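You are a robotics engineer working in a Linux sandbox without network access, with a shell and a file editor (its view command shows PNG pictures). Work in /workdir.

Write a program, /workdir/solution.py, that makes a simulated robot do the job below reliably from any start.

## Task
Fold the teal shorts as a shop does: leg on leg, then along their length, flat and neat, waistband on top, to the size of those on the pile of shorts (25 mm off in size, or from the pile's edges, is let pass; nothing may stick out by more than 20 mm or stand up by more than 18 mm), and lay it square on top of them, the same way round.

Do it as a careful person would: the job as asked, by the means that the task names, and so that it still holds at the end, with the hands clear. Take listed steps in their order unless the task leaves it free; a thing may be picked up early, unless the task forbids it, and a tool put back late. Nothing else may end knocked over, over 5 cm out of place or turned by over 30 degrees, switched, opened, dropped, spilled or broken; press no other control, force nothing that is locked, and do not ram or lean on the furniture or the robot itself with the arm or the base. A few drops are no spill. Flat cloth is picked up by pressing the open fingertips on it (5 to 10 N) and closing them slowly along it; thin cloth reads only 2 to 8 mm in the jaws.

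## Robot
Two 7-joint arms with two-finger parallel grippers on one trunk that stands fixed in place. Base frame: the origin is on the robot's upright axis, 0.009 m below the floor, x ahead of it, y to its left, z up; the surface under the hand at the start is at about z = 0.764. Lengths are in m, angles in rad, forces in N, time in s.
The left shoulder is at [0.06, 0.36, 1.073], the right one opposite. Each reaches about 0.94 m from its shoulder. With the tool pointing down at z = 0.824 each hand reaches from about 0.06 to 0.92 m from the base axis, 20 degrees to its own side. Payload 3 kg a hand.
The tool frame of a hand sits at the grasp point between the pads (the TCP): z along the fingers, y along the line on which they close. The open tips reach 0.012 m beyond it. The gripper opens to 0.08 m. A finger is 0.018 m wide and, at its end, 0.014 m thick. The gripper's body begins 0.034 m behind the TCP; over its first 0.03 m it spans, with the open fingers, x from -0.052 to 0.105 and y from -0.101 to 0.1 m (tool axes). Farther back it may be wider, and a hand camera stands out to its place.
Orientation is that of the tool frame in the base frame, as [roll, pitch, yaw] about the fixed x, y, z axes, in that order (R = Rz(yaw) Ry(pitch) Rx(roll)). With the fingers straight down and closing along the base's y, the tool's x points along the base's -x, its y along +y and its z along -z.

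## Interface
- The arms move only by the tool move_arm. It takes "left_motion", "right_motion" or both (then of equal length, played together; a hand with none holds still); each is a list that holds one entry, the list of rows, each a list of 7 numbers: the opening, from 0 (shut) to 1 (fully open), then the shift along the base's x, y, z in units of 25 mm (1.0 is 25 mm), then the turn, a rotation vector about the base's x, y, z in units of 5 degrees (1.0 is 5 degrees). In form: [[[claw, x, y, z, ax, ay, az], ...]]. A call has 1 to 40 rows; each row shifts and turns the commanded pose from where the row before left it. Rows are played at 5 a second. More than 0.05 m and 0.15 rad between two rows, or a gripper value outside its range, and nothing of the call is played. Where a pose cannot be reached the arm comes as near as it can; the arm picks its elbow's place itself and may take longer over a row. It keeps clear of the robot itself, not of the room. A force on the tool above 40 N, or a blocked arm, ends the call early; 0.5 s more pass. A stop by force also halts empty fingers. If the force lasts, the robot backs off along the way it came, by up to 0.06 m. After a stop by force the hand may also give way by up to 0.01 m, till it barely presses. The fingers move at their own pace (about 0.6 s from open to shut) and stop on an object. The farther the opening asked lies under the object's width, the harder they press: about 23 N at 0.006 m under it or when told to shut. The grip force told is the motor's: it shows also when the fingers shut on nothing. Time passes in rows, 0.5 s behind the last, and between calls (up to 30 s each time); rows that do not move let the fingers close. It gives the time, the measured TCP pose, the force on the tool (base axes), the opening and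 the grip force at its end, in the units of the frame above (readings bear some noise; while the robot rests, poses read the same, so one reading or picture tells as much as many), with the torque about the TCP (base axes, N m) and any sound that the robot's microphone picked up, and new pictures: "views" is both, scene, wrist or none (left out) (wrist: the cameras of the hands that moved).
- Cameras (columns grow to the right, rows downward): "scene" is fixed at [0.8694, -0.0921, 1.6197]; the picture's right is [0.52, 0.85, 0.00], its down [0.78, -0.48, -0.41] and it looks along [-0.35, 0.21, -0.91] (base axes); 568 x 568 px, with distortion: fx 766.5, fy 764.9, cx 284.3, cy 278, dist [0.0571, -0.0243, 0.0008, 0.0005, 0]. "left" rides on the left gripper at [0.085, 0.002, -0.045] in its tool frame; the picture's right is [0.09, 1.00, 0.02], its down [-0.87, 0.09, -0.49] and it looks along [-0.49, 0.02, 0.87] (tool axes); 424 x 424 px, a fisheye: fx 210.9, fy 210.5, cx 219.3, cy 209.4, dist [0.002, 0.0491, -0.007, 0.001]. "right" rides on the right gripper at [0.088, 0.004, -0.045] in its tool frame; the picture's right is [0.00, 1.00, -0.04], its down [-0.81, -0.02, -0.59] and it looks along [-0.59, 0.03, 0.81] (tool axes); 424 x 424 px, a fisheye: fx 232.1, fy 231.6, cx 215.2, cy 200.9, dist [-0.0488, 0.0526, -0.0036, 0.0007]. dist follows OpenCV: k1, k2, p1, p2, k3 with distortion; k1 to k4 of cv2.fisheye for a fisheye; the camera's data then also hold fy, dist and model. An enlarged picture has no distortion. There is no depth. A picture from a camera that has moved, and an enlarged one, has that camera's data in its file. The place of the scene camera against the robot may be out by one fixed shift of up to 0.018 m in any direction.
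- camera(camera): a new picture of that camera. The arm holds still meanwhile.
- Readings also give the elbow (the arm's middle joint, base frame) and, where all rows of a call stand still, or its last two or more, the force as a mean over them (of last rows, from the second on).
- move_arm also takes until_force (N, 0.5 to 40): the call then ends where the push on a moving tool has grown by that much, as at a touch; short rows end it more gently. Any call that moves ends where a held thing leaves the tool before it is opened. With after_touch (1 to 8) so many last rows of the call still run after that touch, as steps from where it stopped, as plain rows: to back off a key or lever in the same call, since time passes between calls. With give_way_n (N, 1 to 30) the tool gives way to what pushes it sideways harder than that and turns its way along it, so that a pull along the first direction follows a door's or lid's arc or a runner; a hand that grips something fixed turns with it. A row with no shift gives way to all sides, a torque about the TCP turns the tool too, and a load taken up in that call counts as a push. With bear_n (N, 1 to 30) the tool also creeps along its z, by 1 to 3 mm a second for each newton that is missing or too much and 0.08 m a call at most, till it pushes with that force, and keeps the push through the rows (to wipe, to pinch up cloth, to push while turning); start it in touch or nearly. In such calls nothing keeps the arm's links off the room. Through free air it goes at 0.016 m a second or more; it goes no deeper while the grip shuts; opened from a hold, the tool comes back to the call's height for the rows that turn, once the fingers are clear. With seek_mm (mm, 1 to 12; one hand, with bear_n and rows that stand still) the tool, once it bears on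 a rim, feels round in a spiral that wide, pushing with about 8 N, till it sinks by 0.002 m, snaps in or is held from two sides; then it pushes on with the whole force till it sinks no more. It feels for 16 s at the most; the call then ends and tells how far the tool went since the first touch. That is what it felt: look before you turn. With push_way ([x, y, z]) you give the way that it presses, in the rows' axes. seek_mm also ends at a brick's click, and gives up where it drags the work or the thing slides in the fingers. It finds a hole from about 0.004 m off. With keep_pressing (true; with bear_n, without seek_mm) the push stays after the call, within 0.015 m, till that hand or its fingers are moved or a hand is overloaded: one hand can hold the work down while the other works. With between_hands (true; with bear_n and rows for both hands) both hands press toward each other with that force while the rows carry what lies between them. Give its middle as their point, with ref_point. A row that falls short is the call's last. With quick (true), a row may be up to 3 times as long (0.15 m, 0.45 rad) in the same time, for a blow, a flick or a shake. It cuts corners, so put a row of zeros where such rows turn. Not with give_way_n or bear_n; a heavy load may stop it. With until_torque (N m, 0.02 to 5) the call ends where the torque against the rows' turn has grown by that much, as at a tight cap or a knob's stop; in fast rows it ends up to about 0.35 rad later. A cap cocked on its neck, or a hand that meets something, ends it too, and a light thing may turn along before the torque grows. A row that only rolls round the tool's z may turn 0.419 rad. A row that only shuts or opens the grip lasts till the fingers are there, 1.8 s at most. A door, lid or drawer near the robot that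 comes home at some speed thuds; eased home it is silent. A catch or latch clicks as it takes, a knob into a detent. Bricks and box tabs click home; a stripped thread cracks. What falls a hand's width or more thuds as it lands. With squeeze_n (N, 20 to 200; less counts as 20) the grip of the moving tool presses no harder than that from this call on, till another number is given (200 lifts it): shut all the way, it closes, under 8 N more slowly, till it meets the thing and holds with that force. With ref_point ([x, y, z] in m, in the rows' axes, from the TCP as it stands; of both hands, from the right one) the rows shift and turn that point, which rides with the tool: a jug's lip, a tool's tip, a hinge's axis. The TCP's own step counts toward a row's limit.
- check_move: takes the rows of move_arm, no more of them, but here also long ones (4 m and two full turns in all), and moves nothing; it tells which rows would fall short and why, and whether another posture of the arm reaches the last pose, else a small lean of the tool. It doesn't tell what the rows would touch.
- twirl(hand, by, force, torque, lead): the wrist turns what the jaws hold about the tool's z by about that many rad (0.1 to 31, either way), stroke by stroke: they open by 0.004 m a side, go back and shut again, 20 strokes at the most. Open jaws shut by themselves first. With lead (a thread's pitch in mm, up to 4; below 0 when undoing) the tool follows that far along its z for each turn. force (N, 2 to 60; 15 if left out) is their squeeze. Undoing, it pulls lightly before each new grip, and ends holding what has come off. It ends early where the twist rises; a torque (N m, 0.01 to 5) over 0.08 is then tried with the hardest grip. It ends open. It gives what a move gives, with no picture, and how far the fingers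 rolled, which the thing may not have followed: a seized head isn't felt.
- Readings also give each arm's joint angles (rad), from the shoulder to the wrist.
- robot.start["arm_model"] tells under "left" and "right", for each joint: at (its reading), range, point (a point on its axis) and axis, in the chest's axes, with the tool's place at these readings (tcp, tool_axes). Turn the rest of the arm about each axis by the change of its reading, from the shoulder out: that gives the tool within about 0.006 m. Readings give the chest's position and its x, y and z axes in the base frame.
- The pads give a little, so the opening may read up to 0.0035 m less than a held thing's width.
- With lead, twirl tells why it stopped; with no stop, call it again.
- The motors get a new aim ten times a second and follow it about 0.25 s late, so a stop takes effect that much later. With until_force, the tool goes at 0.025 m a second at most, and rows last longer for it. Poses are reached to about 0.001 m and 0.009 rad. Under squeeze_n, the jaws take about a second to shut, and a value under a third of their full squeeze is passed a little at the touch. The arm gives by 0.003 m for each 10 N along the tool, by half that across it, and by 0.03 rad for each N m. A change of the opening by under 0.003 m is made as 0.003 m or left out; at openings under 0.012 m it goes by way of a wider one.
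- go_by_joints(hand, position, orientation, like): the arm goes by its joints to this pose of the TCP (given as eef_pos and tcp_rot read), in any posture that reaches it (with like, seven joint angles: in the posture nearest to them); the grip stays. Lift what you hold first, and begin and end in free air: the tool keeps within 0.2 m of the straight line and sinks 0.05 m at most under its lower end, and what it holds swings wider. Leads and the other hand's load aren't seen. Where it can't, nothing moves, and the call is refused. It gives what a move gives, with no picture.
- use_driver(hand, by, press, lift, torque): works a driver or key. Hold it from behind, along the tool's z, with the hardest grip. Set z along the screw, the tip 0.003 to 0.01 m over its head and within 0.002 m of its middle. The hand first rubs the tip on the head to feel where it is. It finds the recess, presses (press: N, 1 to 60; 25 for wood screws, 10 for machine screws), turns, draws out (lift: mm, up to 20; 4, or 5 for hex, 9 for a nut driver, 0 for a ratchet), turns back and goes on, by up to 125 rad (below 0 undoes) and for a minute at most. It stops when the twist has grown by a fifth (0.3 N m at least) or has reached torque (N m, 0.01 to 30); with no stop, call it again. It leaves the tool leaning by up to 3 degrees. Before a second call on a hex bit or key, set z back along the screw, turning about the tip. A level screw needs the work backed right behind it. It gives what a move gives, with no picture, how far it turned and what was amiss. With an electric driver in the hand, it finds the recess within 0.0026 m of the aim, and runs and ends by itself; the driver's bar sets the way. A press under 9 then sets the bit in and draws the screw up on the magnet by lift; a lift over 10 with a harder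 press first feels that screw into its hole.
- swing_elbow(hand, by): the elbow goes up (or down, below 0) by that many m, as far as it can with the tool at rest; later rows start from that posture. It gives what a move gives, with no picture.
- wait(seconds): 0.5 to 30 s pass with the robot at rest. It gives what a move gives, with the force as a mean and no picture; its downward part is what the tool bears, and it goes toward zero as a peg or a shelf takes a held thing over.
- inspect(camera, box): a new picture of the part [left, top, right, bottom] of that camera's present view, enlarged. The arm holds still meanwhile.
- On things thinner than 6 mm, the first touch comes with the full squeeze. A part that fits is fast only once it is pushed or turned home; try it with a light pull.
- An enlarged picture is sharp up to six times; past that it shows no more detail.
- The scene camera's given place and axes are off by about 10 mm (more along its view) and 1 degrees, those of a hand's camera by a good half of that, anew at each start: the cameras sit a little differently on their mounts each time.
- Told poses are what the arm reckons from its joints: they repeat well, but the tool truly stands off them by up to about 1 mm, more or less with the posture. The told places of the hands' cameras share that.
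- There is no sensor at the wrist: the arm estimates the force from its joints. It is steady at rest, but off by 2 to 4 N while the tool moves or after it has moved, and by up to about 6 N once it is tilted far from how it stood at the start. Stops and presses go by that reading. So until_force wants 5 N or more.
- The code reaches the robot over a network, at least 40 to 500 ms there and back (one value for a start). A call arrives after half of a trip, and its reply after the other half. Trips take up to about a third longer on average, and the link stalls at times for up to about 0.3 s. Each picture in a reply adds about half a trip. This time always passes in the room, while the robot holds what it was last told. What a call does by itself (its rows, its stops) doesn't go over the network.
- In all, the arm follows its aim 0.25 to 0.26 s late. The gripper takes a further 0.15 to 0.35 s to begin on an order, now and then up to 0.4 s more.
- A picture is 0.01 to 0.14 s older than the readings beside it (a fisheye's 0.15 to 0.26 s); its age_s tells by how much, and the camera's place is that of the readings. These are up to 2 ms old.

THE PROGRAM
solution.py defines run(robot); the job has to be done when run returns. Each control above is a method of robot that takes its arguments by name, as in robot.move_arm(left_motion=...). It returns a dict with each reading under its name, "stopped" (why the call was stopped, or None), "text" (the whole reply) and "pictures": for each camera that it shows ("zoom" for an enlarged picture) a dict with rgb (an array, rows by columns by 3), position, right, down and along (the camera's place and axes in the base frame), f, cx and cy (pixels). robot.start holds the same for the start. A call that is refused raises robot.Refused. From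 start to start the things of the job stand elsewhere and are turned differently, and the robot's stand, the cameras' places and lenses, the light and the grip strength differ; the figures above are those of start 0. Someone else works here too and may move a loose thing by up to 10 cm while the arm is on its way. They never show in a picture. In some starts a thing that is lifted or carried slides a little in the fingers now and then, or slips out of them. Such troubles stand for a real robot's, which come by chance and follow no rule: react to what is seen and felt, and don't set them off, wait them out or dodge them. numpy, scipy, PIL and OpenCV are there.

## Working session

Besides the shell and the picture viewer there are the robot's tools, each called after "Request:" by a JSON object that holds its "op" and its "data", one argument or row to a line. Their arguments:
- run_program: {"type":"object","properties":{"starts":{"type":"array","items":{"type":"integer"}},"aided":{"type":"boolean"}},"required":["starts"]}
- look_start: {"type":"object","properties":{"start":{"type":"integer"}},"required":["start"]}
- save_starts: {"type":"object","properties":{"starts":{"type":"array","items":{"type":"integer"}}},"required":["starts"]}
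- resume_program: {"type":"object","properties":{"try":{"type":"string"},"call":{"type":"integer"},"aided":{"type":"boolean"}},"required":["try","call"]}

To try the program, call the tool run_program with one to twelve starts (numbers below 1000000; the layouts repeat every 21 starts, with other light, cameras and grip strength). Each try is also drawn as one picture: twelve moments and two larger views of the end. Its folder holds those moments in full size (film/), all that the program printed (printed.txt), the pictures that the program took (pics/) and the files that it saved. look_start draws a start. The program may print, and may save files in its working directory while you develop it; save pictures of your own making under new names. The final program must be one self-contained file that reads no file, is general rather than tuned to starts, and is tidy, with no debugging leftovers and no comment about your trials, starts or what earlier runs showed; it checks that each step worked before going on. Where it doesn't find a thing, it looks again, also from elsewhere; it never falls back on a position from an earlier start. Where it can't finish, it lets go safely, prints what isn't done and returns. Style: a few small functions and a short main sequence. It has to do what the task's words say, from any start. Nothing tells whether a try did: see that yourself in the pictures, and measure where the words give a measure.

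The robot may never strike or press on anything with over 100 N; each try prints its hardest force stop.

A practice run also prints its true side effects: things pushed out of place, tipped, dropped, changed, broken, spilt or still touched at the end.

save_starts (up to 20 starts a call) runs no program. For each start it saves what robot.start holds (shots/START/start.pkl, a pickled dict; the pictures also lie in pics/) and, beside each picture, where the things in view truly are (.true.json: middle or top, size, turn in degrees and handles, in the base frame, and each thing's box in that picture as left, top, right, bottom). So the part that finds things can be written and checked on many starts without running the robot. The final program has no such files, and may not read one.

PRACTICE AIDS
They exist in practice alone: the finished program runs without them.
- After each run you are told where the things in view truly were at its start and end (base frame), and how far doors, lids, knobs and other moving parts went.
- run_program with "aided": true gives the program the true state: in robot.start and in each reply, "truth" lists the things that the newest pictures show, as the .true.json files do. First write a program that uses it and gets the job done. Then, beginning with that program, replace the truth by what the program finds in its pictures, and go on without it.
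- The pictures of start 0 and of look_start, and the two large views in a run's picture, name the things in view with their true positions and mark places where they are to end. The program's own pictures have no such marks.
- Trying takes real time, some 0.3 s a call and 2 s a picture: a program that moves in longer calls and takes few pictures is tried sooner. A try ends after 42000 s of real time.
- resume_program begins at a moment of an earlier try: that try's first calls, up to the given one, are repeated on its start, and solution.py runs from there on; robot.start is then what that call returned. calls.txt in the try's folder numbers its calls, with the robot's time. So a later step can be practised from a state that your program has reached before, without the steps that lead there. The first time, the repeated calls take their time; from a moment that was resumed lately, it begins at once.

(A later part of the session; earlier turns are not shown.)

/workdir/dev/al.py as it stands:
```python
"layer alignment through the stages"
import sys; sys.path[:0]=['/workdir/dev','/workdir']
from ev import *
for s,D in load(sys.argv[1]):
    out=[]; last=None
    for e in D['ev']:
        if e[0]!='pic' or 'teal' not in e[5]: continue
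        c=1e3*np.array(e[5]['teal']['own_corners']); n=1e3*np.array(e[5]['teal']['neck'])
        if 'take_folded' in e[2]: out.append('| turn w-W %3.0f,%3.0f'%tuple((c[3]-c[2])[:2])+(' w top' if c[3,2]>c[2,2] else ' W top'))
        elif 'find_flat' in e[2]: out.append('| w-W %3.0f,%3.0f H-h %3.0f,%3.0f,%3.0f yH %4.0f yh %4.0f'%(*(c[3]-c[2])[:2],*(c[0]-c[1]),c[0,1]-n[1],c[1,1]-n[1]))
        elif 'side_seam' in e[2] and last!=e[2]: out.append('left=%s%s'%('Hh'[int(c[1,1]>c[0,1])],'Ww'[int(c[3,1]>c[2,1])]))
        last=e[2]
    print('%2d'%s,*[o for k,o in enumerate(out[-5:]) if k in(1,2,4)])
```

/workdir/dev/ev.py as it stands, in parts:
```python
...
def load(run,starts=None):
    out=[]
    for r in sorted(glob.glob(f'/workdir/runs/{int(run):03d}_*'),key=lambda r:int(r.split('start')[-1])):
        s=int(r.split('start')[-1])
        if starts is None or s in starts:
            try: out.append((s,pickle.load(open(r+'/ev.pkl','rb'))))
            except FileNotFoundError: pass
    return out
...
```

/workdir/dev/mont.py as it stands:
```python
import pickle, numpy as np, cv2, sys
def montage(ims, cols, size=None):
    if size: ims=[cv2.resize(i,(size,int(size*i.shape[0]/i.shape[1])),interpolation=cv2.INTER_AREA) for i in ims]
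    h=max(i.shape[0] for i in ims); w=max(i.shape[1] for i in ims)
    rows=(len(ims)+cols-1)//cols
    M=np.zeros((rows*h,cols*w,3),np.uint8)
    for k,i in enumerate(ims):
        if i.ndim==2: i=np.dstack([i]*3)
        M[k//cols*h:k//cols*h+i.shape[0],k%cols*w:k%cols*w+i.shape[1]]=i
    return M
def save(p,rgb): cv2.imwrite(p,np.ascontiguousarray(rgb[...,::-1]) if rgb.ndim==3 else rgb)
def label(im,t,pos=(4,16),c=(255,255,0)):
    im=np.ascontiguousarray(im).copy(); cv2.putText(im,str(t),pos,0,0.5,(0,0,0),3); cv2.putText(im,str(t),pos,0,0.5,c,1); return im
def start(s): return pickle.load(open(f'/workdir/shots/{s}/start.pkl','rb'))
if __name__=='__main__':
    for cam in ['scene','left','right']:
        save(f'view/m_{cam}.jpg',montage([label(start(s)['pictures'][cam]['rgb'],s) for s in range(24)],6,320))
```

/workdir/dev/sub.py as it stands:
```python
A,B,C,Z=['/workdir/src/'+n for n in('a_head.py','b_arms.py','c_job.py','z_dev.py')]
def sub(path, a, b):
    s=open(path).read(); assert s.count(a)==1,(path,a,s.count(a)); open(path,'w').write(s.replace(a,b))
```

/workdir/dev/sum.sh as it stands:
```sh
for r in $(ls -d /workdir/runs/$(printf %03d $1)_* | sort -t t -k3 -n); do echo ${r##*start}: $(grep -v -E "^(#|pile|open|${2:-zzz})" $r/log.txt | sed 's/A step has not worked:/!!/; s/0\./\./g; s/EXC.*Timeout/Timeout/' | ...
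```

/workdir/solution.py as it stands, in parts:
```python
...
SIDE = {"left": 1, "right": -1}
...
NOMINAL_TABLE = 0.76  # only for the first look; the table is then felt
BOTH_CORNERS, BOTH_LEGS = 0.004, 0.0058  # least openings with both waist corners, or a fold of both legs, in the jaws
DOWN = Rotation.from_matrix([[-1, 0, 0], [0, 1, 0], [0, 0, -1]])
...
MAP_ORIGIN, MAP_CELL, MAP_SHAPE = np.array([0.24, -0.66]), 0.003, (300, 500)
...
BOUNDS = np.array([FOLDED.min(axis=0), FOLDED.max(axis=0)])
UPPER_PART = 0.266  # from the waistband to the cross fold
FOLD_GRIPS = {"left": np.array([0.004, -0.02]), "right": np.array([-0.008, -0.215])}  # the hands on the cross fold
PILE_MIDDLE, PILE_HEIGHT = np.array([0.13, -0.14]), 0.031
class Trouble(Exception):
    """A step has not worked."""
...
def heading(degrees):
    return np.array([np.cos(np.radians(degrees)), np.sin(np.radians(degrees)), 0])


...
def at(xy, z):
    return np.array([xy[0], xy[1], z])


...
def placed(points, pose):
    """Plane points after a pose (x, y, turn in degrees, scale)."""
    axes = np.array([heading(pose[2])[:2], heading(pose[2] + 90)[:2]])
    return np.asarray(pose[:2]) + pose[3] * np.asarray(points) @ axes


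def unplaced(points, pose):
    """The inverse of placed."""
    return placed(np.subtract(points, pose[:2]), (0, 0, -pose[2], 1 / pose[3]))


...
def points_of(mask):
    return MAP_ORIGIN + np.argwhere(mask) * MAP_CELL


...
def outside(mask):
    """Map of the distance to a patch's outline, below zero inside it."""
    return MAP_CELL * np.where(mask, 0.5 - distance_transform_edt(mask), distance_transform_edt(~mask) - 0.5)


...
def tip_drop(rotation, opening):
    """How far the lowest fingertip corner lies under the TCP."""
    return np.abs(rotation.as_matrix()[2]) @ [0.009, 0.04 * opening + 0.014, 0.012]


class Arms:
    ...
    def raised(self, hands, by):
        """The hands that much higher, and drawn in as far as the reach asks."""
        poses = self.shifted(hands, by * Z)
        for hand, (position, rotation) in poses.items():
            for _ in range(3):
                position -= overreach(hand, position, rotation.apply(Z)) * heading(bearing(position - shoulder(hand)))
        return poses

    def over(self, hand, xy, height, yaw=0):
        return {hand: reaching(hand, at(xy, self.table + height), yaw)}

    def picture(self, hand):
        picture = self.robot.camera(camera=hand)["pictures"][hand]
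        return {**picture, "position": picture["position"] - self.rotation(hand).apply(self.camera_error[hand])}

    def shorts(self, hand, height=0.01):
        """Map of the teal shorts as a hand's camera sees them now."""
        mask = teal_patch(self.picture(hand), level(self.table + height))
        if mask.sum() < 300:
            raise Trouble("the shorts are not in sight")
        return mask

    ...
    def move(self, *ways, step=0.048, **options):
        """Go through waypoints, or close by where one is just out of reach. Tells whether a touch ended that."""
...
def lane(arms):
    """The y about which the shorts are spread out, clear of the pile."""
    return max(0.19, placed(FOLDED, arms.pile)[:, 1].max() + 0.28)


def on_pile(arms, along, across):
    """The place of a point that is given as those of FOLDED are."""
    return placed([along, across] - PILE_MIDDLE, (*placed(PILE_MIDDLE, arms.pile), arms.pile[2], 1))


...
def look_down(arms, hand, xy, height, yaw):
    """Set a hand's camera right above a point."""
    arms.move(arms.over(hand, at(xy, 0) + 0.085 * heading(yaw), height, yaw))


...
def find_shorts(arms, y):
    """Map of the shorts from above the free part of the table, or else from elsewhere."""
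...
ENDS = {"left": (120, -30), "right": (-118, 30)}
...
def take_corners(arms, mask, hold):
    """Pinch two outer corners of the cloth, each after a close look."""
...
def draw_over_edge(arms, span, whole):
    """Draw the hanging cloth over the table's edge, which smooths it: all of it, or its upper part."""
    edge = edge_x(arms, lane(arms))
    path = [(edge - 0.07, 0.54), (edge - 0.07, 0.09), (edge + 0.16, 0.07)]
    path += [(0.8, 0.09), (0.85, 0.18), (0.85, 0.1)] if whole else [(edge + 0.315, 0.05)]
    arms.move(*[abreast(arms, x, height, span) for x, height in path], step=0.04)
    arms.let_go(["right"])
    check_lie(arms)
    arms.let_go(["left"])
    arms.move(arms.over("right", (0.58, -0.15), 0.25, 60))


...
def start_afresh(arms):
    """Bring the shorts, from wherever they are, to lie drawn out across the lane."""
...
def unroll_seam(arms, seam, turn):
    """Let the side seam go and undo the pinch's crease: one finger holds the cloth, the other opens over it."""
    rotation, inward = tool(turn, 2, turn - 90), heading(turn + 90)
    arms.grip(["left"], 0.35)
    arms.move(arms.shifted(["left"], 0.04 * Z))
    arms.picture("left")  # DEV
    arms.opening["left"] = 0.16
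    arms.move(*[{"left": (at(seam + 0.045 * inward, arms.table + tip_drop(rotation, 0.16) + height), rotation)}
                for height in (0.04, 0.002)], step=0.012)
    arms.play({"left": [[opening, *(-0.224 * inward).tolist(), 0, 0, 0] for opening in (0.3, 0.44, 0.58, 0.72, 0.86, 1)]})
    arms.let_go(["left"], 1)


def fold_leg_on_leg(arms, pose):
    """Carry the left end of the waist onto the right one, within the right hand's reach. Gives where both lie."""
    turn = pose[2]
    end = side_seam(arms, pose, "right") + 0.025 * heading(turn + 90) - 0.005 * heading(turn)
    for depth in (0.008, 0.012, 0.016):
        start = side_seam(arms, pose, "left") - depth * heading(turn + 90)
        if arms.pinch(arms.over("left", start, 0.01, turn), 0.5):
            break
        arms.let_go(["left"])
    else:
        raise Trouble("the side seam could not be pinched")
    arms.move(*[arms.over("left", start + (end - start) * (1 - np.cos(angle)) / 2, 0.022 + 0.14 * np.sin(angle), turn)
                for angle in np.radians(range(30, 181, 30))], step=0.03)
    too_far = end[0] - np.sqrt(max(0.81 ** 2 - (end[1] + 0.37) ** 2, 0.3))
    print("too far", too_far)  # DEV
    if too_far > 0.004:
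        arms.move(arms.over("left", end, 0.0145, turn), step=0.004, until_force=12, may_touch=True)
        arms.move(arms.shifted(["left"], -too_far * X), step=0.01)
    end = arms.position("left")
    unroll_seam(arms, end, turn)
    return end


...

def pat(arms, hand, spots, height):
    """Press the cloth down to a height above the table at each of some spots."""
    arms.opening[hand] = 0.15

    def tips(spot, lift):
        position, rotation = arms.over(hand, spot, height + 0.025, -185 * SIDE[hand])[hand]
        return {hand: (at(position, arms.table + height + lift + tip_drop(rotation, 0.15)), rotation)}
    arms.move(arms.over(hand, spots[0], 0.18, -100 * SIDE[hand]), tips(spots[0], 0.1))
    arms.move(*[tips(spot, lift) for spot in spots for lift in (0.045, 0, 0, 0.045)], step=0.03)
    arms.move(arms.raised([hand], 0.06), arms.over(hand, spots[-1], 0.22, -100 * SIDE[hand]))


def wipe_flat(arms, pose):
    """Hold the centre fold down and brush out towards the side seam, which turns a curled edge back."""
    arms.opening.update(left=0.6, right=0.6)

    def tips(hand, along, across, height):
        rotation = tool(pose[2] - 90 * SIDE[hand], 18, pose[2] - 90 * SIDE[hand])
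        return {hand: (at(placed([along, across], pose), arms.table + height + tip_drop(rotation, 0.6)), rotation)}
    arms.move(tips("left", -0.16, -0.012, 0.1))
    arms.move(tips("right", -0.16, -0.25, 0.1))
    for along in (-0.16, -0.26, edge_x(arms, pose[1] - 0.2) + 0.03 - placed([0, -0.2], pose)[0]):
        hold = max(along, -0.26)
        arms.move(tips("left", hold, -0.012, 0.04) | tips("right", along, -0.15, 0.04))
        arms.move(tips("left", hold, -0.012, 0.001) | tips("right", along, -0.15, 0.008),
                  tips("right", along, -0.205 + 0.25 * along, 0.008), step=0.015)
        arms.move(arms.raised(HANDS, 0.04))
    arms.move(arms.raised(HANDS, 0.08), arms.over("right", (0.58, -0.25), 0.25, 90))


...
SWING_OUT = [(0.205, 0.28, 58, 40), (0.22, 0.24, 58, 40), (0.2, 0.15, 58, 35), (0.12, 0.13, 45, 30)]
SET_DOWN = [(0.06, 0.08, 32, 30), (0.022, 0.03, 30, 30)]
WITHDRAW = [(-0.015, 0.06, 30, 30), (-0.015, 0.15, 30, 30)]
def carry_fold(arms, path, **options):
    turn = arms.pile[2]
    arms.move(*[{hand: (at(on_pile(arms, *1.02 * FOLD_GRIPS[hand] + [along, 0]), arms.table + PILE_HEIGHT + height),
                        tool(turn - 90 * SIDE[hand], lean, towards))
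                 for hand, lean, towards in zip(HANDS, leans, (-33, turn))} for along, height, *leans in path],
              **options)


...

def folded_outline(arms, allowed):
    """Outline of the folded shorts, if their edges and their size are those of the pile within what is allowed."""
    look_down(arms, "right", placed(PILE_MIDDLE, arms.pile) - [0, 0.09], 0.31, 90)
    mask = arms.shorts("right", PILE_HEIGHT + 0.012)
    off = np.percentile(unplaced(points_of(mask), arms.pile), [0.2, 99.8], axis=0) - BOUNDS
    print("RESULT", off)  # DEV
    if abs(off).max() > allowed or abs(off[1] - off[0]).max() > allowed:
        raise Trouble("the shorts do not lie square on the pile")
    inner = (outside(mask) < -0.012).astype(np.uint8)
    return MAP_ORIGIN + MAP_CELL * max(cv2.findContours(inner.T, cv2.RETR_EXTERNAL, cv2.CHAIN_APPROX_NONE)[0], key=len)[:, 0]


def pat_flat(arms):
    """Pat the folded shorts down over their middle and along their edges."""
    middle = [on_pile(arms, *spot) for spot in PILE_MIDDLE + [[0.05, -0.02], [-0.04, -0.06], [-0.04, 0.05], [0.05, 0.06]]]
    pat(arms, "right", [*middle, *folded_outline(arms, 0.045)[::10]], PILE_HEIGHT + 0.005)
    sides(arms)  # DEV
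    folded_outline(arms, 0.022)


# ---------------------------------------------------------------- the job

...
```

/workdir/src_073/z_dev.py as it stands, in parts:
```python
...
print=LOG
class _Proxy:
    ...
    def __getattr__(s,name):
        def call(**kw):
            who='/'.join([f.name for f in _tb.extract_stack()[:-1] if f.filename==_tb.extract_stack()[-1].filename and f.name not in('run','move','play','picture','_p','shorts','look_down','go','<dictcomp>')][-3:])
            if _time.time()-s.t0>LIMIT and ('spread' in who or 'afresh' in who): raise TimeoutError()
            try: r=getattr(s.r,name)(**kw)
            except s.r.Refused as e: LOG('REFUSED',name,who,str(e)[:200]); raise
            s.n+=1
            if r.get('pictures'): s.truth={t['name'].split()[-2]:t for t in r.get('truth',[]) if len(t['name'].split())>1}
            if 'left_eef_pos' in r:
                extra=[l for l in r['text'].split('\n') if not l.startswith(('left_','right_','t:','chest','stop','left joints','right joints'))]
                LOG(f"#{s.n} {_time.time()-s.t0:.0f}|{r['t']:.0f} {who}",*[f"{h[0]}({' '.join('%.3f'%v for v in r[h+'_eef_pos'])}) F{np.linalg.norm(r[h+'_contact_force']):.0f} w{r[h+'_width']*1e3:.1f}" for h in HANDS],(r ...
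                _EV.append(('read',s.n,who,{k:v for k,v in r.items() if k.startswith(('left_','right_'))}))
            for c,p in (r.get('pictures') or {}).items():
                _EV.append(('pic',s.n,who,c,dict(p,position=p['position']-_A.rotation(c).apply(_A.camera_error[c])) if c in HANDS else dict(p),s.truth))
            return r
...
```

```bash
cd /workdir && PYTHONPATH=dev python - <<'E'
from sub import *
sub(A,'0.004, 0.0058','0.004, 0.0053')
sub(A,'UPPER_PART = 0.266','UPPER_PART = 0.262')
sub(A,'np.array([0.004, -0.02]), "right": np.array([-0.008, -0.215])','np.array([0.004, -0.02]), "right": np.array([-0.005, -0.215])')
sub(C,'[(edge + 0.315, 0.05)]','[(np.clip(0.77, edge + 0.285, edge + 0.315), 0.05)]')
sub(C,'0.025 * heading(turn + 90) - 0.005 * heading(turn)','0.03 * heading(turn + 90) - 0.001 * heading(turn)')
sub(C,'    arms.picture("left")  # DEV\n','')
sub(C,'1.02 * FOLD_GRIPS[hand] + [along, 0]','1.02 * FOLD_GRIPS[hand] + [along, 0.002]')
sub(C,'(0.022, 0.03, 30, 30)','(0.023, 0.03, 30, 30)')
s=open(C).read()
a=s.index('def pat('); b=s.index('def wipe_flat')
s=s[:a]+'''def fingertips(arms, hand, spot, height, yaw):
    """The pose that brings a hand's lowest fingertip to a height above the table."""
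    position, rotation = arms.over(hand, spot, height + 0.025, yaw)[hand]
    return {hand: (at(position, arms.table + height + tip_drop(rotation, arms.opening[hand])), rotation)}


def pat(arms, hand, spots, height):
    """Press the cloth down to a height above the table at each of some spots."""
    arms.opening[hand] = 0.15
    half_turn, turn = -100 * SIDE[hand], -185 * SIDE[hand]
    arms.move(arms.over(hand, spots[0], 0.18, half_turn), fingertips(arms, hand, spots[0], height + 0.1, turn))
    arms.move(*[fingertips(arms, hand, spot, height + lift, turn) for spot in spots for lift in (0.045, 0, 0, 0.045)],
              step=0.03)
    arms.move(arms.raised([hand], 0.06), arms.over(hand, spots[-1], 0.22, half_turn))


'''+s[b:]
a=s.index('def folded_outline'); b=s.index('# ---------------------------------------------------------------- the job')
s=s[:a]+'''def see_folded(arms, allowed):
    """Map of the folded shorts, and how far their near, right, far and left edges lie from those of the pile."""
    look_down(arms, "right", placed(PILE_MIDDLE, arms.pile) - [0, 0.09], 0.31, 90)
    mask = arms.shorts("right", PILE_HEIGHT + 0.012)
    off = np.percentile(unplaced(points_of(mask), arms.pile), [0.2, 99.8], axis=0) - BOUNDS
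    print("R", (1e3 * off).round().astype(int).ravel())  # DEV
    if abs(off).max() > allowed or abs(off[1] - off[0]).max() > allowed:
        raise Trouble("the shorts do not lie square on the pile")
    return mask, off.ravel()


def pat_flat(arms):
    """Pat the folded shorts down over their middle and along their edges."""
    inner = (outside(see_folded(arms, 0.05)[0]) < -0.012).astype(np.uint8)
    rim = max(cv2.findContours(inner.T, cv2.RETR_EXTERNAL, cv2.CHAIN_APPROX_NONE)[0], key=len)[::10, 0]
    middle = [on_pile(arms, *spot) for spot in ((0.18, -0.16), (0.09, -0.2), (0.09, -0.09), (0.18, -0.08))]
    pat(arms, "right", [*middle, *MAP_ORIGIN + MAP_CELL * rim], PILE_HEIGHT + 0.005)


def draw_out_hems(arms):
    """Stroke the hems outwards if they end short of the pile's right edge."""
    for _ in range(3):
        short = see_folded(arms, 0.05)[1][1]
        if short < 0.012:
            return
        stroke = [(0, 0.1), (0, 0.03), (0, 0), (0, 0), (short / 2, 0), (short, 0), (short, 0), (short, 0.06)]
        ways = [fingertips(arms, "right", on_pile(arms, 0.155 - 0.3 * out, -0.243 - out), PILE_HEIGHT + lift, 90)
                for out, lift in stroke]
        arms.move(*ways[:4], step=0.03)  # DEV
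        arms.move(*ways[4:], step=0.03)


'''+s[b:]
s=s.replace("    pat_flat(arms)\n","    pat_flat(arms)\n    draw_out_hems(arms)\n    see_folded(arms, 0.02)\n    start_afresh(arms); take_corners(arms, find_shorts(arms, lane(arms)), ENDS)  # DEV\n")
open(C,'w').write(s)
E
sed -i "s/('spread' in who or 'afresh' in who)/'stretch' in who/" src/z_dev.py
cat > dev/fin.py <<'E'
"truth of the lay: landing, before and after the pat"
import sys; sys.path[:0]=['/workdir/dev','/workdir']
from ev import *
import solution as S
for s,D in load(sys.argv[1]):
    P=D['pile']; A=np.array([S.heading(P[2]),S.heading(P[2]+90),[0,0,1]]); O=np.array([P[0],P[1],D['table']+0.031]); out=[]; prev=''
    for k,e in enumerate(D['ev']):
        if e[0]=='read': rd=e[3]
        if e[0]!='pic' or 'teal' not in e[5]: continue
        T=e[5]['teal']; c=1e3*(np.array(T['own_corners'])-O)@A.T; R=1e3*A@(np.array(rd['right_eef_pos'])-O)
        if 'lay_on' in e[2] and R[2]<200: out.append('j%.1f,%.1f'%(1e3*rd['left_width'],1e3*rd['right_width']))
        elif 'draw_out' in e[2]:
            q=(1e3*(np.array(T['corners'])-O)@A.T)[:,:2]; n=q[q[:,0]<60]; n=n[np.argsort(-n[:,1])]
            out.append('| H%.0f,%.0f h%.0f,%.0f'%tuple(c[:2,:2].ravel())+(' W%.0f,%.0f w%.0f,%.0f'%tuple(c[2:,:2].ravel())+' near%s'%n.round().astype(int).ravel().tolist() if 'draw_out' not in prev else '')+' top%.0f'%(1e3*(T['top_z']-O[2])))
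        prev=e[2]
    print(s,*out)
E
sh mk.sh
```

```text
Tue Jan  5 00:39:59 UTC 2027
```

Request:
{"op": "run_program", "data": {
  "starts": [58,83,85,86,88,92,93,94,96,98,101,102],
  "aided": true
}}

```text
start 58: the program ran to its end; ended at 473 s after 183 calls; force stops 0; side effects: teal shorts is still touched; picture: runs/074_start58/film.png
truly, at the start (base frame, m): teal shorts middle [0.738, 0.159, 0.779], its own corners (two of the hem, then the upper outer ends) [[0.689, 0.199, 0.748], [0.71, 0.089, 0.748], [0.687, 0.072, 0.773], [0.646, 0.201, 0.752]], the middle of its top edge [0.73, 0.074, 0.792], 19% lying open; folded beige shorts middle [0.726, -0.261, 0.77]; folded blue shorts middle [0.722, -0.268, 0.755]
truly, at the end (base frame, m): teal shorts middle [0.705, 0.3, 0.765], its own corners (two of the hem, then the upper outer ends) [[0.624, 0.126, 0.761], [0.605, 0.176, 0.749], [0.691, 0.18, 0.756], [0.707, 0.254, 0.748]], the middle of its top edge [0.743, 0.294, 0.748], 23% lying open; folded beige shorts middle [0.726, -0.261, 0.77]; folded blue shorts middle [0.722, -0.268, 0.755]

start 83: the program ran to its end; ended at 475 s after 211 calls; force stops 0; side effects: teal shorts is still touched; picture: runs/074_start83/film.png
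truly, at the start (base frame, m): teal shorts middle [0.733, 0.234, 0.788], its own corners (two of the hem, then the upper outer ends) [[0.682, 0.27, 0.757], [0.709, 0.162, 0.757], [0.687, 0.144, 0.781], [0.639, 0.271, 0.76]], the middle of its top edge [0.73, 0.148, 0.801], 19% lying open; folded beige shorts middle [0.747, -0.193, 0.779]; folded blue shorts middle [0.743, -0.2, 0.763]
truly, at the end (base frame, m): teal shorts middle [0.703, 0.343, 0.772], its own corners (two of the hem, then the upper outer ends) [[0.713, 0.175, 0.759], [0.76, 0.182, 0.763], [0.748, 0.236, 0.758], [0.807, 0.247, 0.761]], the middle of its top edge [0.67, 0.357, 0.759], 21% lying open; folded beige shorts middle [0.745, -0.193, 0.778]; folded blue shorts middle [0.743, -0.2, 0.763]

start 85: the program ran to its end; ended at 1184 s after 540 calls; force stops 0; side effects: none; picture: runs/074_start85/film.png
truly, at the start (base frame, m): teal shorts middle [0.695, 0.125, 0.778], its own corners (two of the hem, then the upper outer ends) [[0.644, 0.16, 0.747], [0.673, 0.052, 0.747], [0.651, 0.033, 0.772], [0.601, 0.159, 0.751]], the middle of its top edge [0.694, 0.039, 0.791], 19% lying open; folded beige shorts middle [0.712, -0.297, 0.769]; folded blue shorts middle [0.708, -0.304, 0.754]
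truly, at the end (base frame, m): teal shorts middle [0.705, -0.287, 0.784], its own corners (two of the hem, then the upper outer ends) [[0.804, -0.421, 0.777], [0.833, -0.397, 0.779], [0.862, -0.284, 0.777], [0.85, -0.299, 0.779]], the middle of its top edge [0.807, -0.126, 0.785], 32% lying open

start 86: the program ran to its end; ended at 532 s after 233 calls; force stops 0; side effects: teal shorts is still touched; picture: runs/074_start86/film.png
truly, at the start (base frame, m): teal shorts middle [0.72, 0.203, 0.794], its own corners (two of the hem, then the upper outer ends) [[0.67, 0.241, 0.763], [0.694, 0.132, 0.763], [0.671, 0.114, 0.788], [0.627, 0.242, 0.767]], the middle of its top edge [0.714, 0.117, 0.808], 19% lying open; folded beige shorts middle [0.72, -0.212, 0.785]; folded blue shorts middle [0.715, -0.218, 0.77]
truly, at the end (base frame, m): teal shorts middle [0.689, 0.332, 0.781], its own corners (two of the hem, then the upper outer ends) [[0.712, 0.184, 0.764], [0.72, 0.166, 0.774], [0.767, 0.213, 0.767], [0.777, 0.247, 0.767]], the middle of its top edge [0.714, 0.346, 0.763], 19% lying open; folded beige shorts middle [0.718, -0.212, 0.784]; folded blue shorts middle [0.715, -0.218, 0.77]

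start 88: the program ran to its end; ended at 364 s after 176 calls; force stops 0; side effects: teal shorts is still touched; picture: runs/074_start88/film.png
truly, at the start (base frame, m): teal shorts middle [0.704, 0.277, 0.777], its own corners (two of the hem, then the upper outer ends) [[0.652, 0.312, 0.746], [0.682, 0.205, 0.747], [0.66, 0.186, 0.771], [0.609, 0.311, 0.75]], the middle of its top edge [0.703, 0.191, 0.791], 19% lying open; folded beige shorts middle [0.724, -0.132, 0.768]; folded blue shorts middle [0.72, -0.138, 0.753]
truly, at the end (base frame, m): teal shorts middle [0.83, 0.309, 0.76], its own corners (two of the hem, then the upper outer ends) [[0.718, 0.144, 0.768], [0.82, 0.463, 0.747], [0.709, 0.4, 0.774], [0.845, 0.095, 0.753]], the middle of its top edge [0.728, 0.232, 0.747], 37% lying open; folded beige shorts middle [0.724, -0.132, 0.768]; folded blue shorts middle [0.72, -0.138, 0.753]

start 92: the program ran to its end; ended at 539 s after 211 calls; force stops 0; side effects: teal shorts is still touched; picture: runs/074_start92/film.png
truly, at the start (base frame, m): teal shorts middle [0.713, 0.218, 0.792], its own corners (two of the hem, then the upper outer ends) [[0.666, 0.26, 0.761], [0.682, 0.149, 0.761], [0.658, 0.133, 0.785], [0.624, 0.265, 0.764]], the middle of its top edge [0.701, 0.133, 0.805], 19% lying open; folded beige shorts middle [0.656, -0.197, 0.783]; folded blue shorts middle [0.651, -0.202, 0.767]
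truly, at the end (base frame, m): teal shorts middle [0.68, 0.351, 0.777], its own corners (two of the hem, then the upper outer ends) [[0.651, 0.202, 0.766], [0.713, 0.186, 0.772], [0.751, 0.243, 0.769], [0.791, 0.247, 0.767]], the middle of its top edge [0.657, 0.367, 0.764], 22% lying open; folded beige shorts middle [0.654, -0.196, 0.782]; folded blue shorts middle [0.65, -0.202, 0.767]

start 93: the program ran to its end; ended at 518 s after 217 calls; force stops 0; side effects: teal shorts is still touched; picture: runs/074_start93/film.png
truly, at the start (base frame, m): teal shorts middle [0.71, 0.169, 0.793], its own corners (two of the hem, then the upper outer ends) [[0.658, 0.204, 0.762], [0.688, 0.096, 0.762], [0.666, 0.077, 0.786], [0.615, 0.203, 0.765]], the middle of its top edge [0.709, 0.083, 0.806], 19% lying open; folded beige shorts middle [0.725, -0.24, 0.784]; folded blue shorts middle [0.721, -0.247, 0.768]
truly, at the end (base frame, m): teal shorts middle [0.671, 0.307, 0.78], its own corners (two of the hem, then the upper outer ends) [[0.734, 0.15, 0.762], [0.749, 0.139, 0.767], [0.715, 0.213, 0.762], [0.749, 0.22, 0.771]], the middle of its top edge [0.678, 0.337, 0.762], 19% lying open; folded beige shorts middle [0.724, -0.24, 0.783]; folded blue shorts middle [0.721, -0.246, 0.768]

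start 94: the program ran to its end; ended at 342 s after 159 calls; force stops 0; side effects: teal shorts is still touched; picture: runs/074_start94/film.png
truly, at the start (base frame, m): teal shorts middle [0.73, 0.245, 0.782], its own corners (two of the hem, then the upper outer ends) [[0.678, 0.28, 0.751], [0.707, 0.172, 0.751], [0.686, 0.154, 0.776], [0.635, 0.279, 0.755]], the middle of its top edge [0.729, 0.159, 0.795], 19% lying open; folded beige shorts middle [0.738, -0.166, 0.773]; folded blue shorts middle [0.734, -0.173, 0.758]
truly, at the end (base frame, m): teal shorts middle [0.633, 0.321, 0.757], its own corners (two of the hem, then the upper outer ends) [[0.428, 0.403, 0.703], [0.822, 0.174, 0.757], [0.537, 0.179, 0.775], [0.417, 0.313, 0.726]], the middle of its top edge [0.495, 0.277, 0.756], 50% lying open; folded beige shorts middle [0.738, -0.166, 0.773]; folded blue shorts middle [0.734, -0.173, 0.758]

start 96: the program ran to its end; ended at 526 s after 217 calls; force stops 0; side effects: teal shorts is still touched; picture: runs/074_start96/film.png
truly, at the start (base frame, m): teal shorts middle [0.661, 0.285, 0.785], its own corners (two of the hem, then the upper outer ends) [[0.61, 0.321, 0.754], [0.637, 0.213, 0.754], [0.615, 0.194, 0.778], [0.567, 0.321, 0.757]], the middle of its top edge [0.658, 0.199, 0.798], 19% lying open; folded beige shorts middle [0.646, -0.132, 0.776]; folded blue shorts middle [0.642, -0.139, 0.76]
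truly, at the end (base frame, m): teal shorts middle [0.615, 0.413, 0.774], its own corners (two of the hem, then the upper outer ends) [[0.59, 0.267, 0.757], [0.587, 0.255, 0.759], [0.736, 0.386, 0.758], [0.745, 0.35, 0.775]], the middle of its top edge [0.629, 0.498, 0.754], 21% lying open; folded beige shorts middle [0.645, -0.133, 0.775]; folded blue shorts middle [0.642, -0.139, 0.76]

start 98: the program ran to its end; ended at 540 s after 211 calls; force stops 0; side effects: teal shorts is still touched; picture: runs/074_start98/film.png
truly, at the start (base frame, m): teal shorts middle [0.682, 0.299, 0.784], its own corners (two of the hem, then the upper outer ends) [[0.631, 0.335, 0.753], [0.659, 0.227, 0.753], [0.638, 0.209, 0.778], [0.588, 0.335, 0.757]], the middle of its top edge [0.68, 0.213, 0.798], 19% lying open; folded beige shorts middle [0.706, -0.125, 0.775]; folded blue shorts middle [0.701, -0.131, 0.76]
truly, at the end (base frame, m): teal shorts middle [0.649, 0.408, 0.767], its own corners (two of the hem, then the upper outer ends) [[0.635, 0.263, 0.765], [0.645, 0.239, 0.777], [0.744, 0.281, 0.759], [0.723, 0.293, 0.778]], the middle of its top edge [0.829, 0.433, 0.765], 27% lying open; folded beige shorts middle [0.705, -0.122, 0.774]; folded blue shorts middle [0.701, -0.131, 0.76]

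start 101: the program ran to its end; ended at 777 s after 358 calls; force stops 0; side effects: teal shorts is still touched; picture: runs/074_start101/film.png
truly, at the start (base frame, m): teal shorts middle [0.727, 0.288, 0.784], its own corners (two of the hem, then the upper outer ends) [[0.674, 0.322, 0.753], [0.706, 0.215, 0.753], [0.685, 0.196, 0.778], [0.631, 0.32, 0.757]], the middle of its top edge [0.728, 0.202, 0.797], 19% lying open; folded beige shorts middle [0.738, -0.134, 0.775]; folded blue shorts middle [0.733, -0.14, 0.76]
truly, at the end (base frame, m): teal shorts middle [0.692, 0.383, 0.77], its own corners (two of the hem, then the upper outer ends) [[0.793, 0.266, 0.753], [0.646, 0.154, 0.778], [0.566, 0.329, 0.758], [0.668, 0.607, 0.761]], the middle of its top edge [0.6, 0.524, 0.758], 31% lying open; folded beige shorts middle [0.738, -0.132, 0.774]; folded blue shorts middle [0.733, -0.14, 0.759]

start 102: the program ran to its end; ended at 526 s after 217 calls; force stops 0; side effects: teal shorts is still touched; picture: runs/074_start102/film.png
truly, at the start (base frame, m): teal shorts middle [0.738, 0.183, 0.781], its own corners (two of the hem, then the upper outer ends) [[0.692, 0.226, 0.75], [0.705, 0.115, 0.75], [0.681, 0.1, 0.774], [0.65, 0.232, 0.753]], the middle of its top edge [0.724, 0.098, 0.794], 19% lying open; folded beige shorts middle [0.682, -0.231, 0.772]; folded blue shorts middle [0.677, -0.237, 0.756]
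truly, at the end (base frame, m): teal shorts middle [0.711, 0.305, 0.766], its own corners (two of the hem, then the upper outer ends) [[0.739, 0.153, 0.752], [0.747, 0.135, 0.77], [0.769, 0.191, 0.754], [0.807, 0.216, 0.754]], the middle of its top edge [0.674, 0.324, 0.75], 20% lying open; folded beige shorts middle [0.681, -0.231, 0.77]; folded blue shorts middle [0.677, -0.237, 0.756]
```

```bash
cd /workdir; sh dev/sum.sh 74 'camera|on top|too far|short|flat'; python dev/fin.py 74; grep -h "fold_onto_pile/draw_out_hems l" runs/074_*/log.txt | cut -c1-130 | head -8; python dev/ev.py 74 f=see_folded 'sl=[-1]' res=0.0016 cols=6 'x=(0.48,0.92)' 'y=(-0.45,0.07)' dz=0.043 out=b
```

```text
58: span .512 span .595 span .337 waist .177 -9.782 !! both legs could not be pinched up together TimeoutError()
83: span .519 span .609 span .348 waist .18 -1.561 R [-4, 14, 9, 4] R [-2, 10, 7, -2] R [-2, 10, 9, -1] The teal shorts lie folded on the pile.
85: span .486 span .659 span .346 waist .184 -6.546 R [-3, 4, 2, 1] R [-1, 5, 2, 3] R [-1, 3, 2, 1] !! the shorts lie out of reach !! the shorts lie out of reach !! the shorts lie out of reach !! the shorts lie out of reach !! the shorts lie out of reach !! the shorts lie out of reach !! the shorts lie out of reach !! the shorts lie out of reach !! the shorts lie out of reach !! the shorts lie out of reach !! the shorts lie out of reach !! the shorts lie out of reach Not done: the teal shorts do not lie neatly folded on the pile.
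86: span .379 !! the cloth slipped out of the fingers span .52 span .349 waist .174 -1.923 R [-5, -8, 6, 2] R [-6, -9, 3, -2] R [-7, -9, 4, -2] The teal shorts lie folded on the pile.
88: span .357 span .604 span .338 waist .18 -15.422 !! the legs do not lie on each other span .353 TimeoutError()
92: span .499 span .659 span .349 waist .191 -16.44 R [-4, 2, 7, 9] R [-2, 0, 4, 4] R [-2, 0, 4, 5] The teal shorts lie folded on the pile.
93: span .513 span .658 span .347 waist .174 -1.923 R [-1, 12, 7, 6] R [-2, 13, 6, 3] R [-3, 12, 6, 2] R [-3, 11, 6, 0] The teal shorts lie folded on the pile.
94: span .478 span .484 span .553 span .224 span .476 span .226 TimeoutError()
96: span .494 span .627 span .347 waist .186 -17.85 R [-5, 8, 8, 8] R [-2, 7, 6, 4] R [-3, 5, 6, 3] The teal shorts lie folded on the pile.
98: span .505 span .659 span .346 waist .18 -15.422 R [-8, 5, 7, 0] R [-7, 2, 6, -5] R [-7, 2, 6, -5] The teal shorts lie folded on the pile.
101: span .506 span .661 span .337 waist .191 -16.44 R [-11, 4, -8, 12] R [-13, 2, -10, 13] R [-13, -1, -8, 12] !! the shorts lie out of reach !! the shorts lie out of reach !! the shorts lie out of reach !! a corner could not be pinched !! the shorts lie out of reach TimeoutError() start_afresh/step_aside/let_goright (row 3: joint 1 at its end (1 is at the shoulder); short by 0.031 m and 0.0 rad)']
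102: span .381 span .498 span .314 waist .174 -9.951 R [-12, 17, 5, 8] R [-9, 15, 4, 1] R [-9, 12, 5, 1] R [-9, 12, 4, 1] The teal shorts lie folded on the pile.
58
83 j6.5,7.0 | H179,-278 h209,-266 W282,-170 w272,-188 near[23, 19, -3, -260] top24
85 j7.0,6.3 | H185,-280 h219,-264 W276,-163 w259,-174 near[11, -10, 6, -273] top25
86 j6.7,7.6 | H167,-271 h168,-300 W272,-184 w255,-174 near[5, -1, -11, -252] top21
88
92 j10.2,7.7 | H176,-290 h208,-278 W273,-169 w267,-183 near[28, 17, -1, -265] top21
93 j7.3,5.9 | H200,-283 h208,-276 W275,-163 w249,-173 near[9, 2, -3, -265] top22 | H199,-284 h205,-280 top21
94
96 j10.4,8.4 | H178,-276 h182,-288 W268,-155 w253,-193 near[15, 16, -9, -268] top24
98 j9.7,8.0 | H177,-286 h195,-294 W275,-184 w249,-188 near[7, 6, -7, -265] top24
101 j6.6,7.3 | H158,-264 h227,-276 W259,-152 w256,-176 near[-4, -20, 2, -286] top29
102 j8.4,8.4 | H163,-268 h188,-279 W278,-175 w257,-178 near[17, 15, -6, -249] top26 | H161,-272 h186,-282 top25
#180 3296|448 fold_onto_pile/draw_out_hems l(0.601 0.348 1.049) F3 w32.3 r(0.700 -0.336 0.792) F3 w12.2  
#181 3329|450 fold_onto_pile/draw_out_hems l(0.601 0.348 1.049) F2 w32.3 r(0.693 -0.350 0.850) F3 w12.2  
#180 3161|445 fold_onto_pile/draw_out_hems l(0.600 0.349 1.061) F1 w32.2 r(0.761 -0.341 0.806) F2 w11.9  
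#181 3186|447 fold_onto_pile/draw_out_hems l(0.600 0.349 1.061) F2 w32.2 r(0.758 -0.354 0.864) F2 w11.9  
```

View /workdir/view/b.jpg

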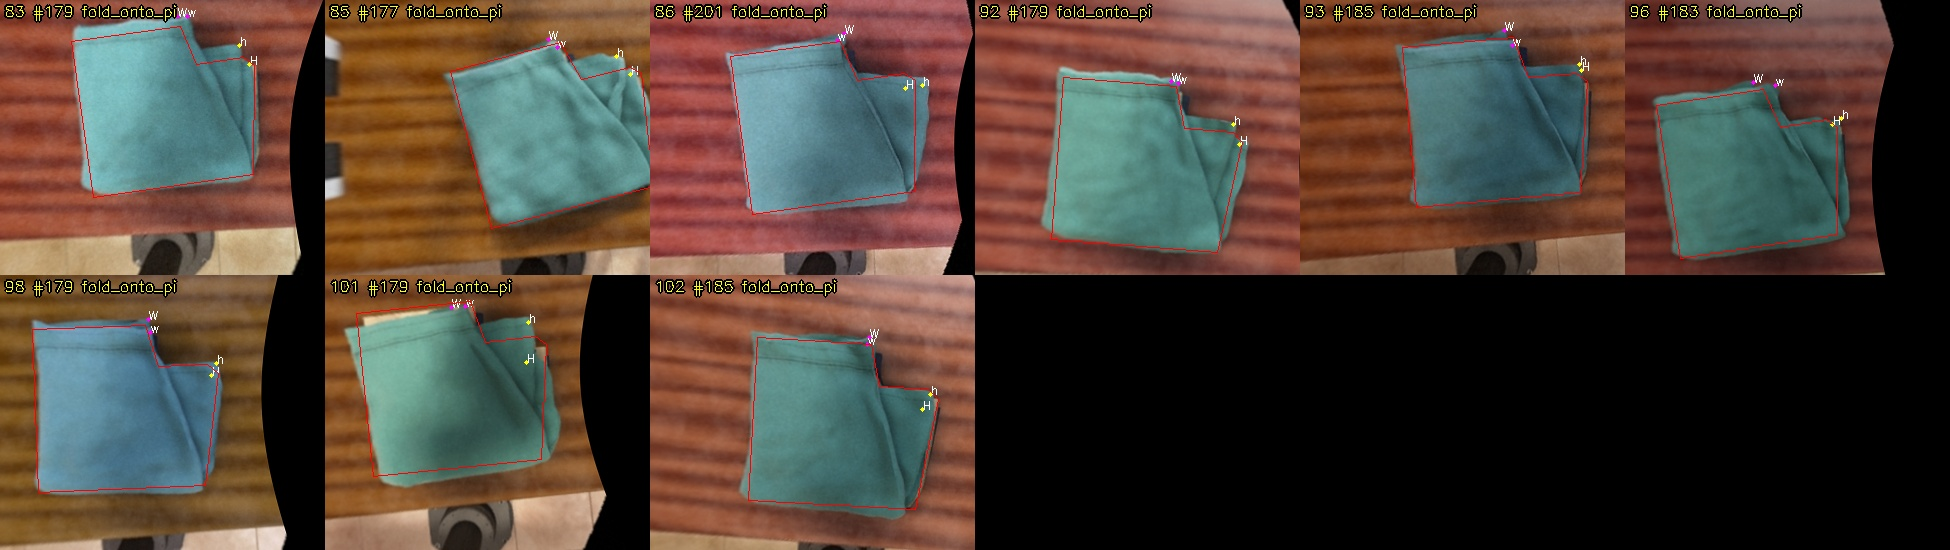

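```bash
cd /workdir && cp -r src src_074; grep -E "take_cross|^flat" runs/074_start58/log.txt | cut -c1-150; grep -E "take_folded|smooth_legs|^flat" runs/074_start88/log.txt | cut -c1-150; python dev/al.py 74 | grep -E "^(58|88|101)"; python dev/ev.py 74 'f=take_folded|find_flat' res=0.002 cols=7 'x=(0.38,0.92)' 'y=(-0.12,0.42)' 'starts=[58,88]' out=b;  python dev/ev.py 74 'f=find_shorts' res=0.005 cols=8 'starts=[94,101]'
```

```text
flat [0.876, 0.17, 4.475, 1.0] -0.006 0.185 0.246 0.378
flat [0.87, 0.163, 3.393, 1.0] -0.004 0.185 0.283 0.372
flat [0.864, 0.163, 3.664, 1.0] 0.003 0.182 0.281 0.366
#158 2644|402 fold_onto_pile/take_cross_fold l(0.611 0.127 0.897) F2 w12.3 r(0.581 -0.251 0.997) F3 w48.3  
#159 2646|404 fold_onto_pile/take_cross_fold/pinch l(0.611 0.127 0.783) F1 w77.3 r(0.615 -0.068 0.782) F3 w77.3  
#160 2663|406 fold_onto_pile/take_cross_fold/pinch l(0.611 0.127 0.762) F6 w77.3 r(0.615 -0.068 0.764) F10 w77.3  
#161 2736|410 fold_onto_pile/take_cross_fold/pinch l(0.576 0.123 0.762) F6 w8.0 r(0.582 -0.070 0.765) F6 w7.0  
#162 2755|411 take_cross_fold/pinch/grip l(0.576 0.123 0.762) F6 w4.2 r(0.582 -0.070 0.765) F7 w7.0  
#163 2782|413 fold_onto_pile/take_cross_fold/pinch l(0.576 0.124 0.774) F2 w4.2 r(0.579 -0.071 0.774) F2 w6.6  
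#110 1546|223 fold_onto_pile/take_folded_waist l(0.710 0.204 1.025) F2 w79.9 r(0.581 -0.150 0.995) F1 w40.0  
#112 1550|227 fold_onto_pile/take_folded_waist l(0.742 0.269 0.895) F3 w79.9 r(0.581 -0.150 0.995) F1 w40.0  
#113 1554|229 fold_onto_pile/take_folded_waist/pinch l(0.743 0.269 0.787) F2 w59.8 r(0.703 0.128 0.787) F0 w59.8  
#114 1566|231 fold_onto_pile/take_folded_waist/pinch l(0.743 0.268 0.764) F3 w59.8 r(0.705 0.128 0.764) F2 w59.8  
#115 1603|234 fold_onto_pile/take_folded_waist/pinch l(0.718 0.275 0.764) F4 w9.4 r(0.681 0.135 0.767) F5 w9.0  
#116 1609|235 take_folded_waist/pinch/grip l(0.718 0.275 0.764) F4 w9.4 r(0.681 0.135 0.767) F5 w9.0  
#117 1621|236 fold_onto_pile/take_folded_waist/pinch l(0.718 0.275 0.779) F2 w9.4 r(0.680 0.135 0.779) F2 w8.6  
#118 1690|245 fold_onto_pile/smooth_legs l(0.771 0.287 0.817) F3 w9.4 r(0.771 0.136 0.817) F3 w8.3  
#119 1701|246 fold_onto_pile/smooth_legs l(0.814 0.286 0.820) F3 w9.4 r(0.814 0.137 0.820) F3 w8.3  
#120 1710|248 smooth_legs/let_go/grip l(0.814 0.286 0.820) F2 w39.6 r(0.814 0.137 0.820) F3 w40.3  
#121 1719|249 fold_onto_pile/smooth_legs/let_go l(0.815 0.286 0.921) F2 w39.6 r(0.814 0.136 0.920) F2 w40.3  
#122 1723|252 fold_onto_pile/smooth_legs l(0.815 0.286 0.920) F2 w39.6 r(0.579 -0.250 0.995) F1 w40.3  
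flat [0.831, 0.295, -10.529, 1.0] 0.026 0.201 0.347 0.352
58 | turn w-W  -6,  9 w top | w-W  -1, 15 H-h -29,-12, 37 yH -291 yh -279 | w-W   0, 17 H-h  -2,-53, 39 yH -351 yh -298
88 | turn w-W  -7, 16 w top | w-W 209,-161 H-h  12,-325,106 yH -298 yh   27
101 | turn w-W  -7, -6 w top | w-W   6, -3 H-h -51, 10, 41 yH -254 yh -264 | w-W   4,-12 H-h  -7,-40, 26 yH -301 yh -261
```

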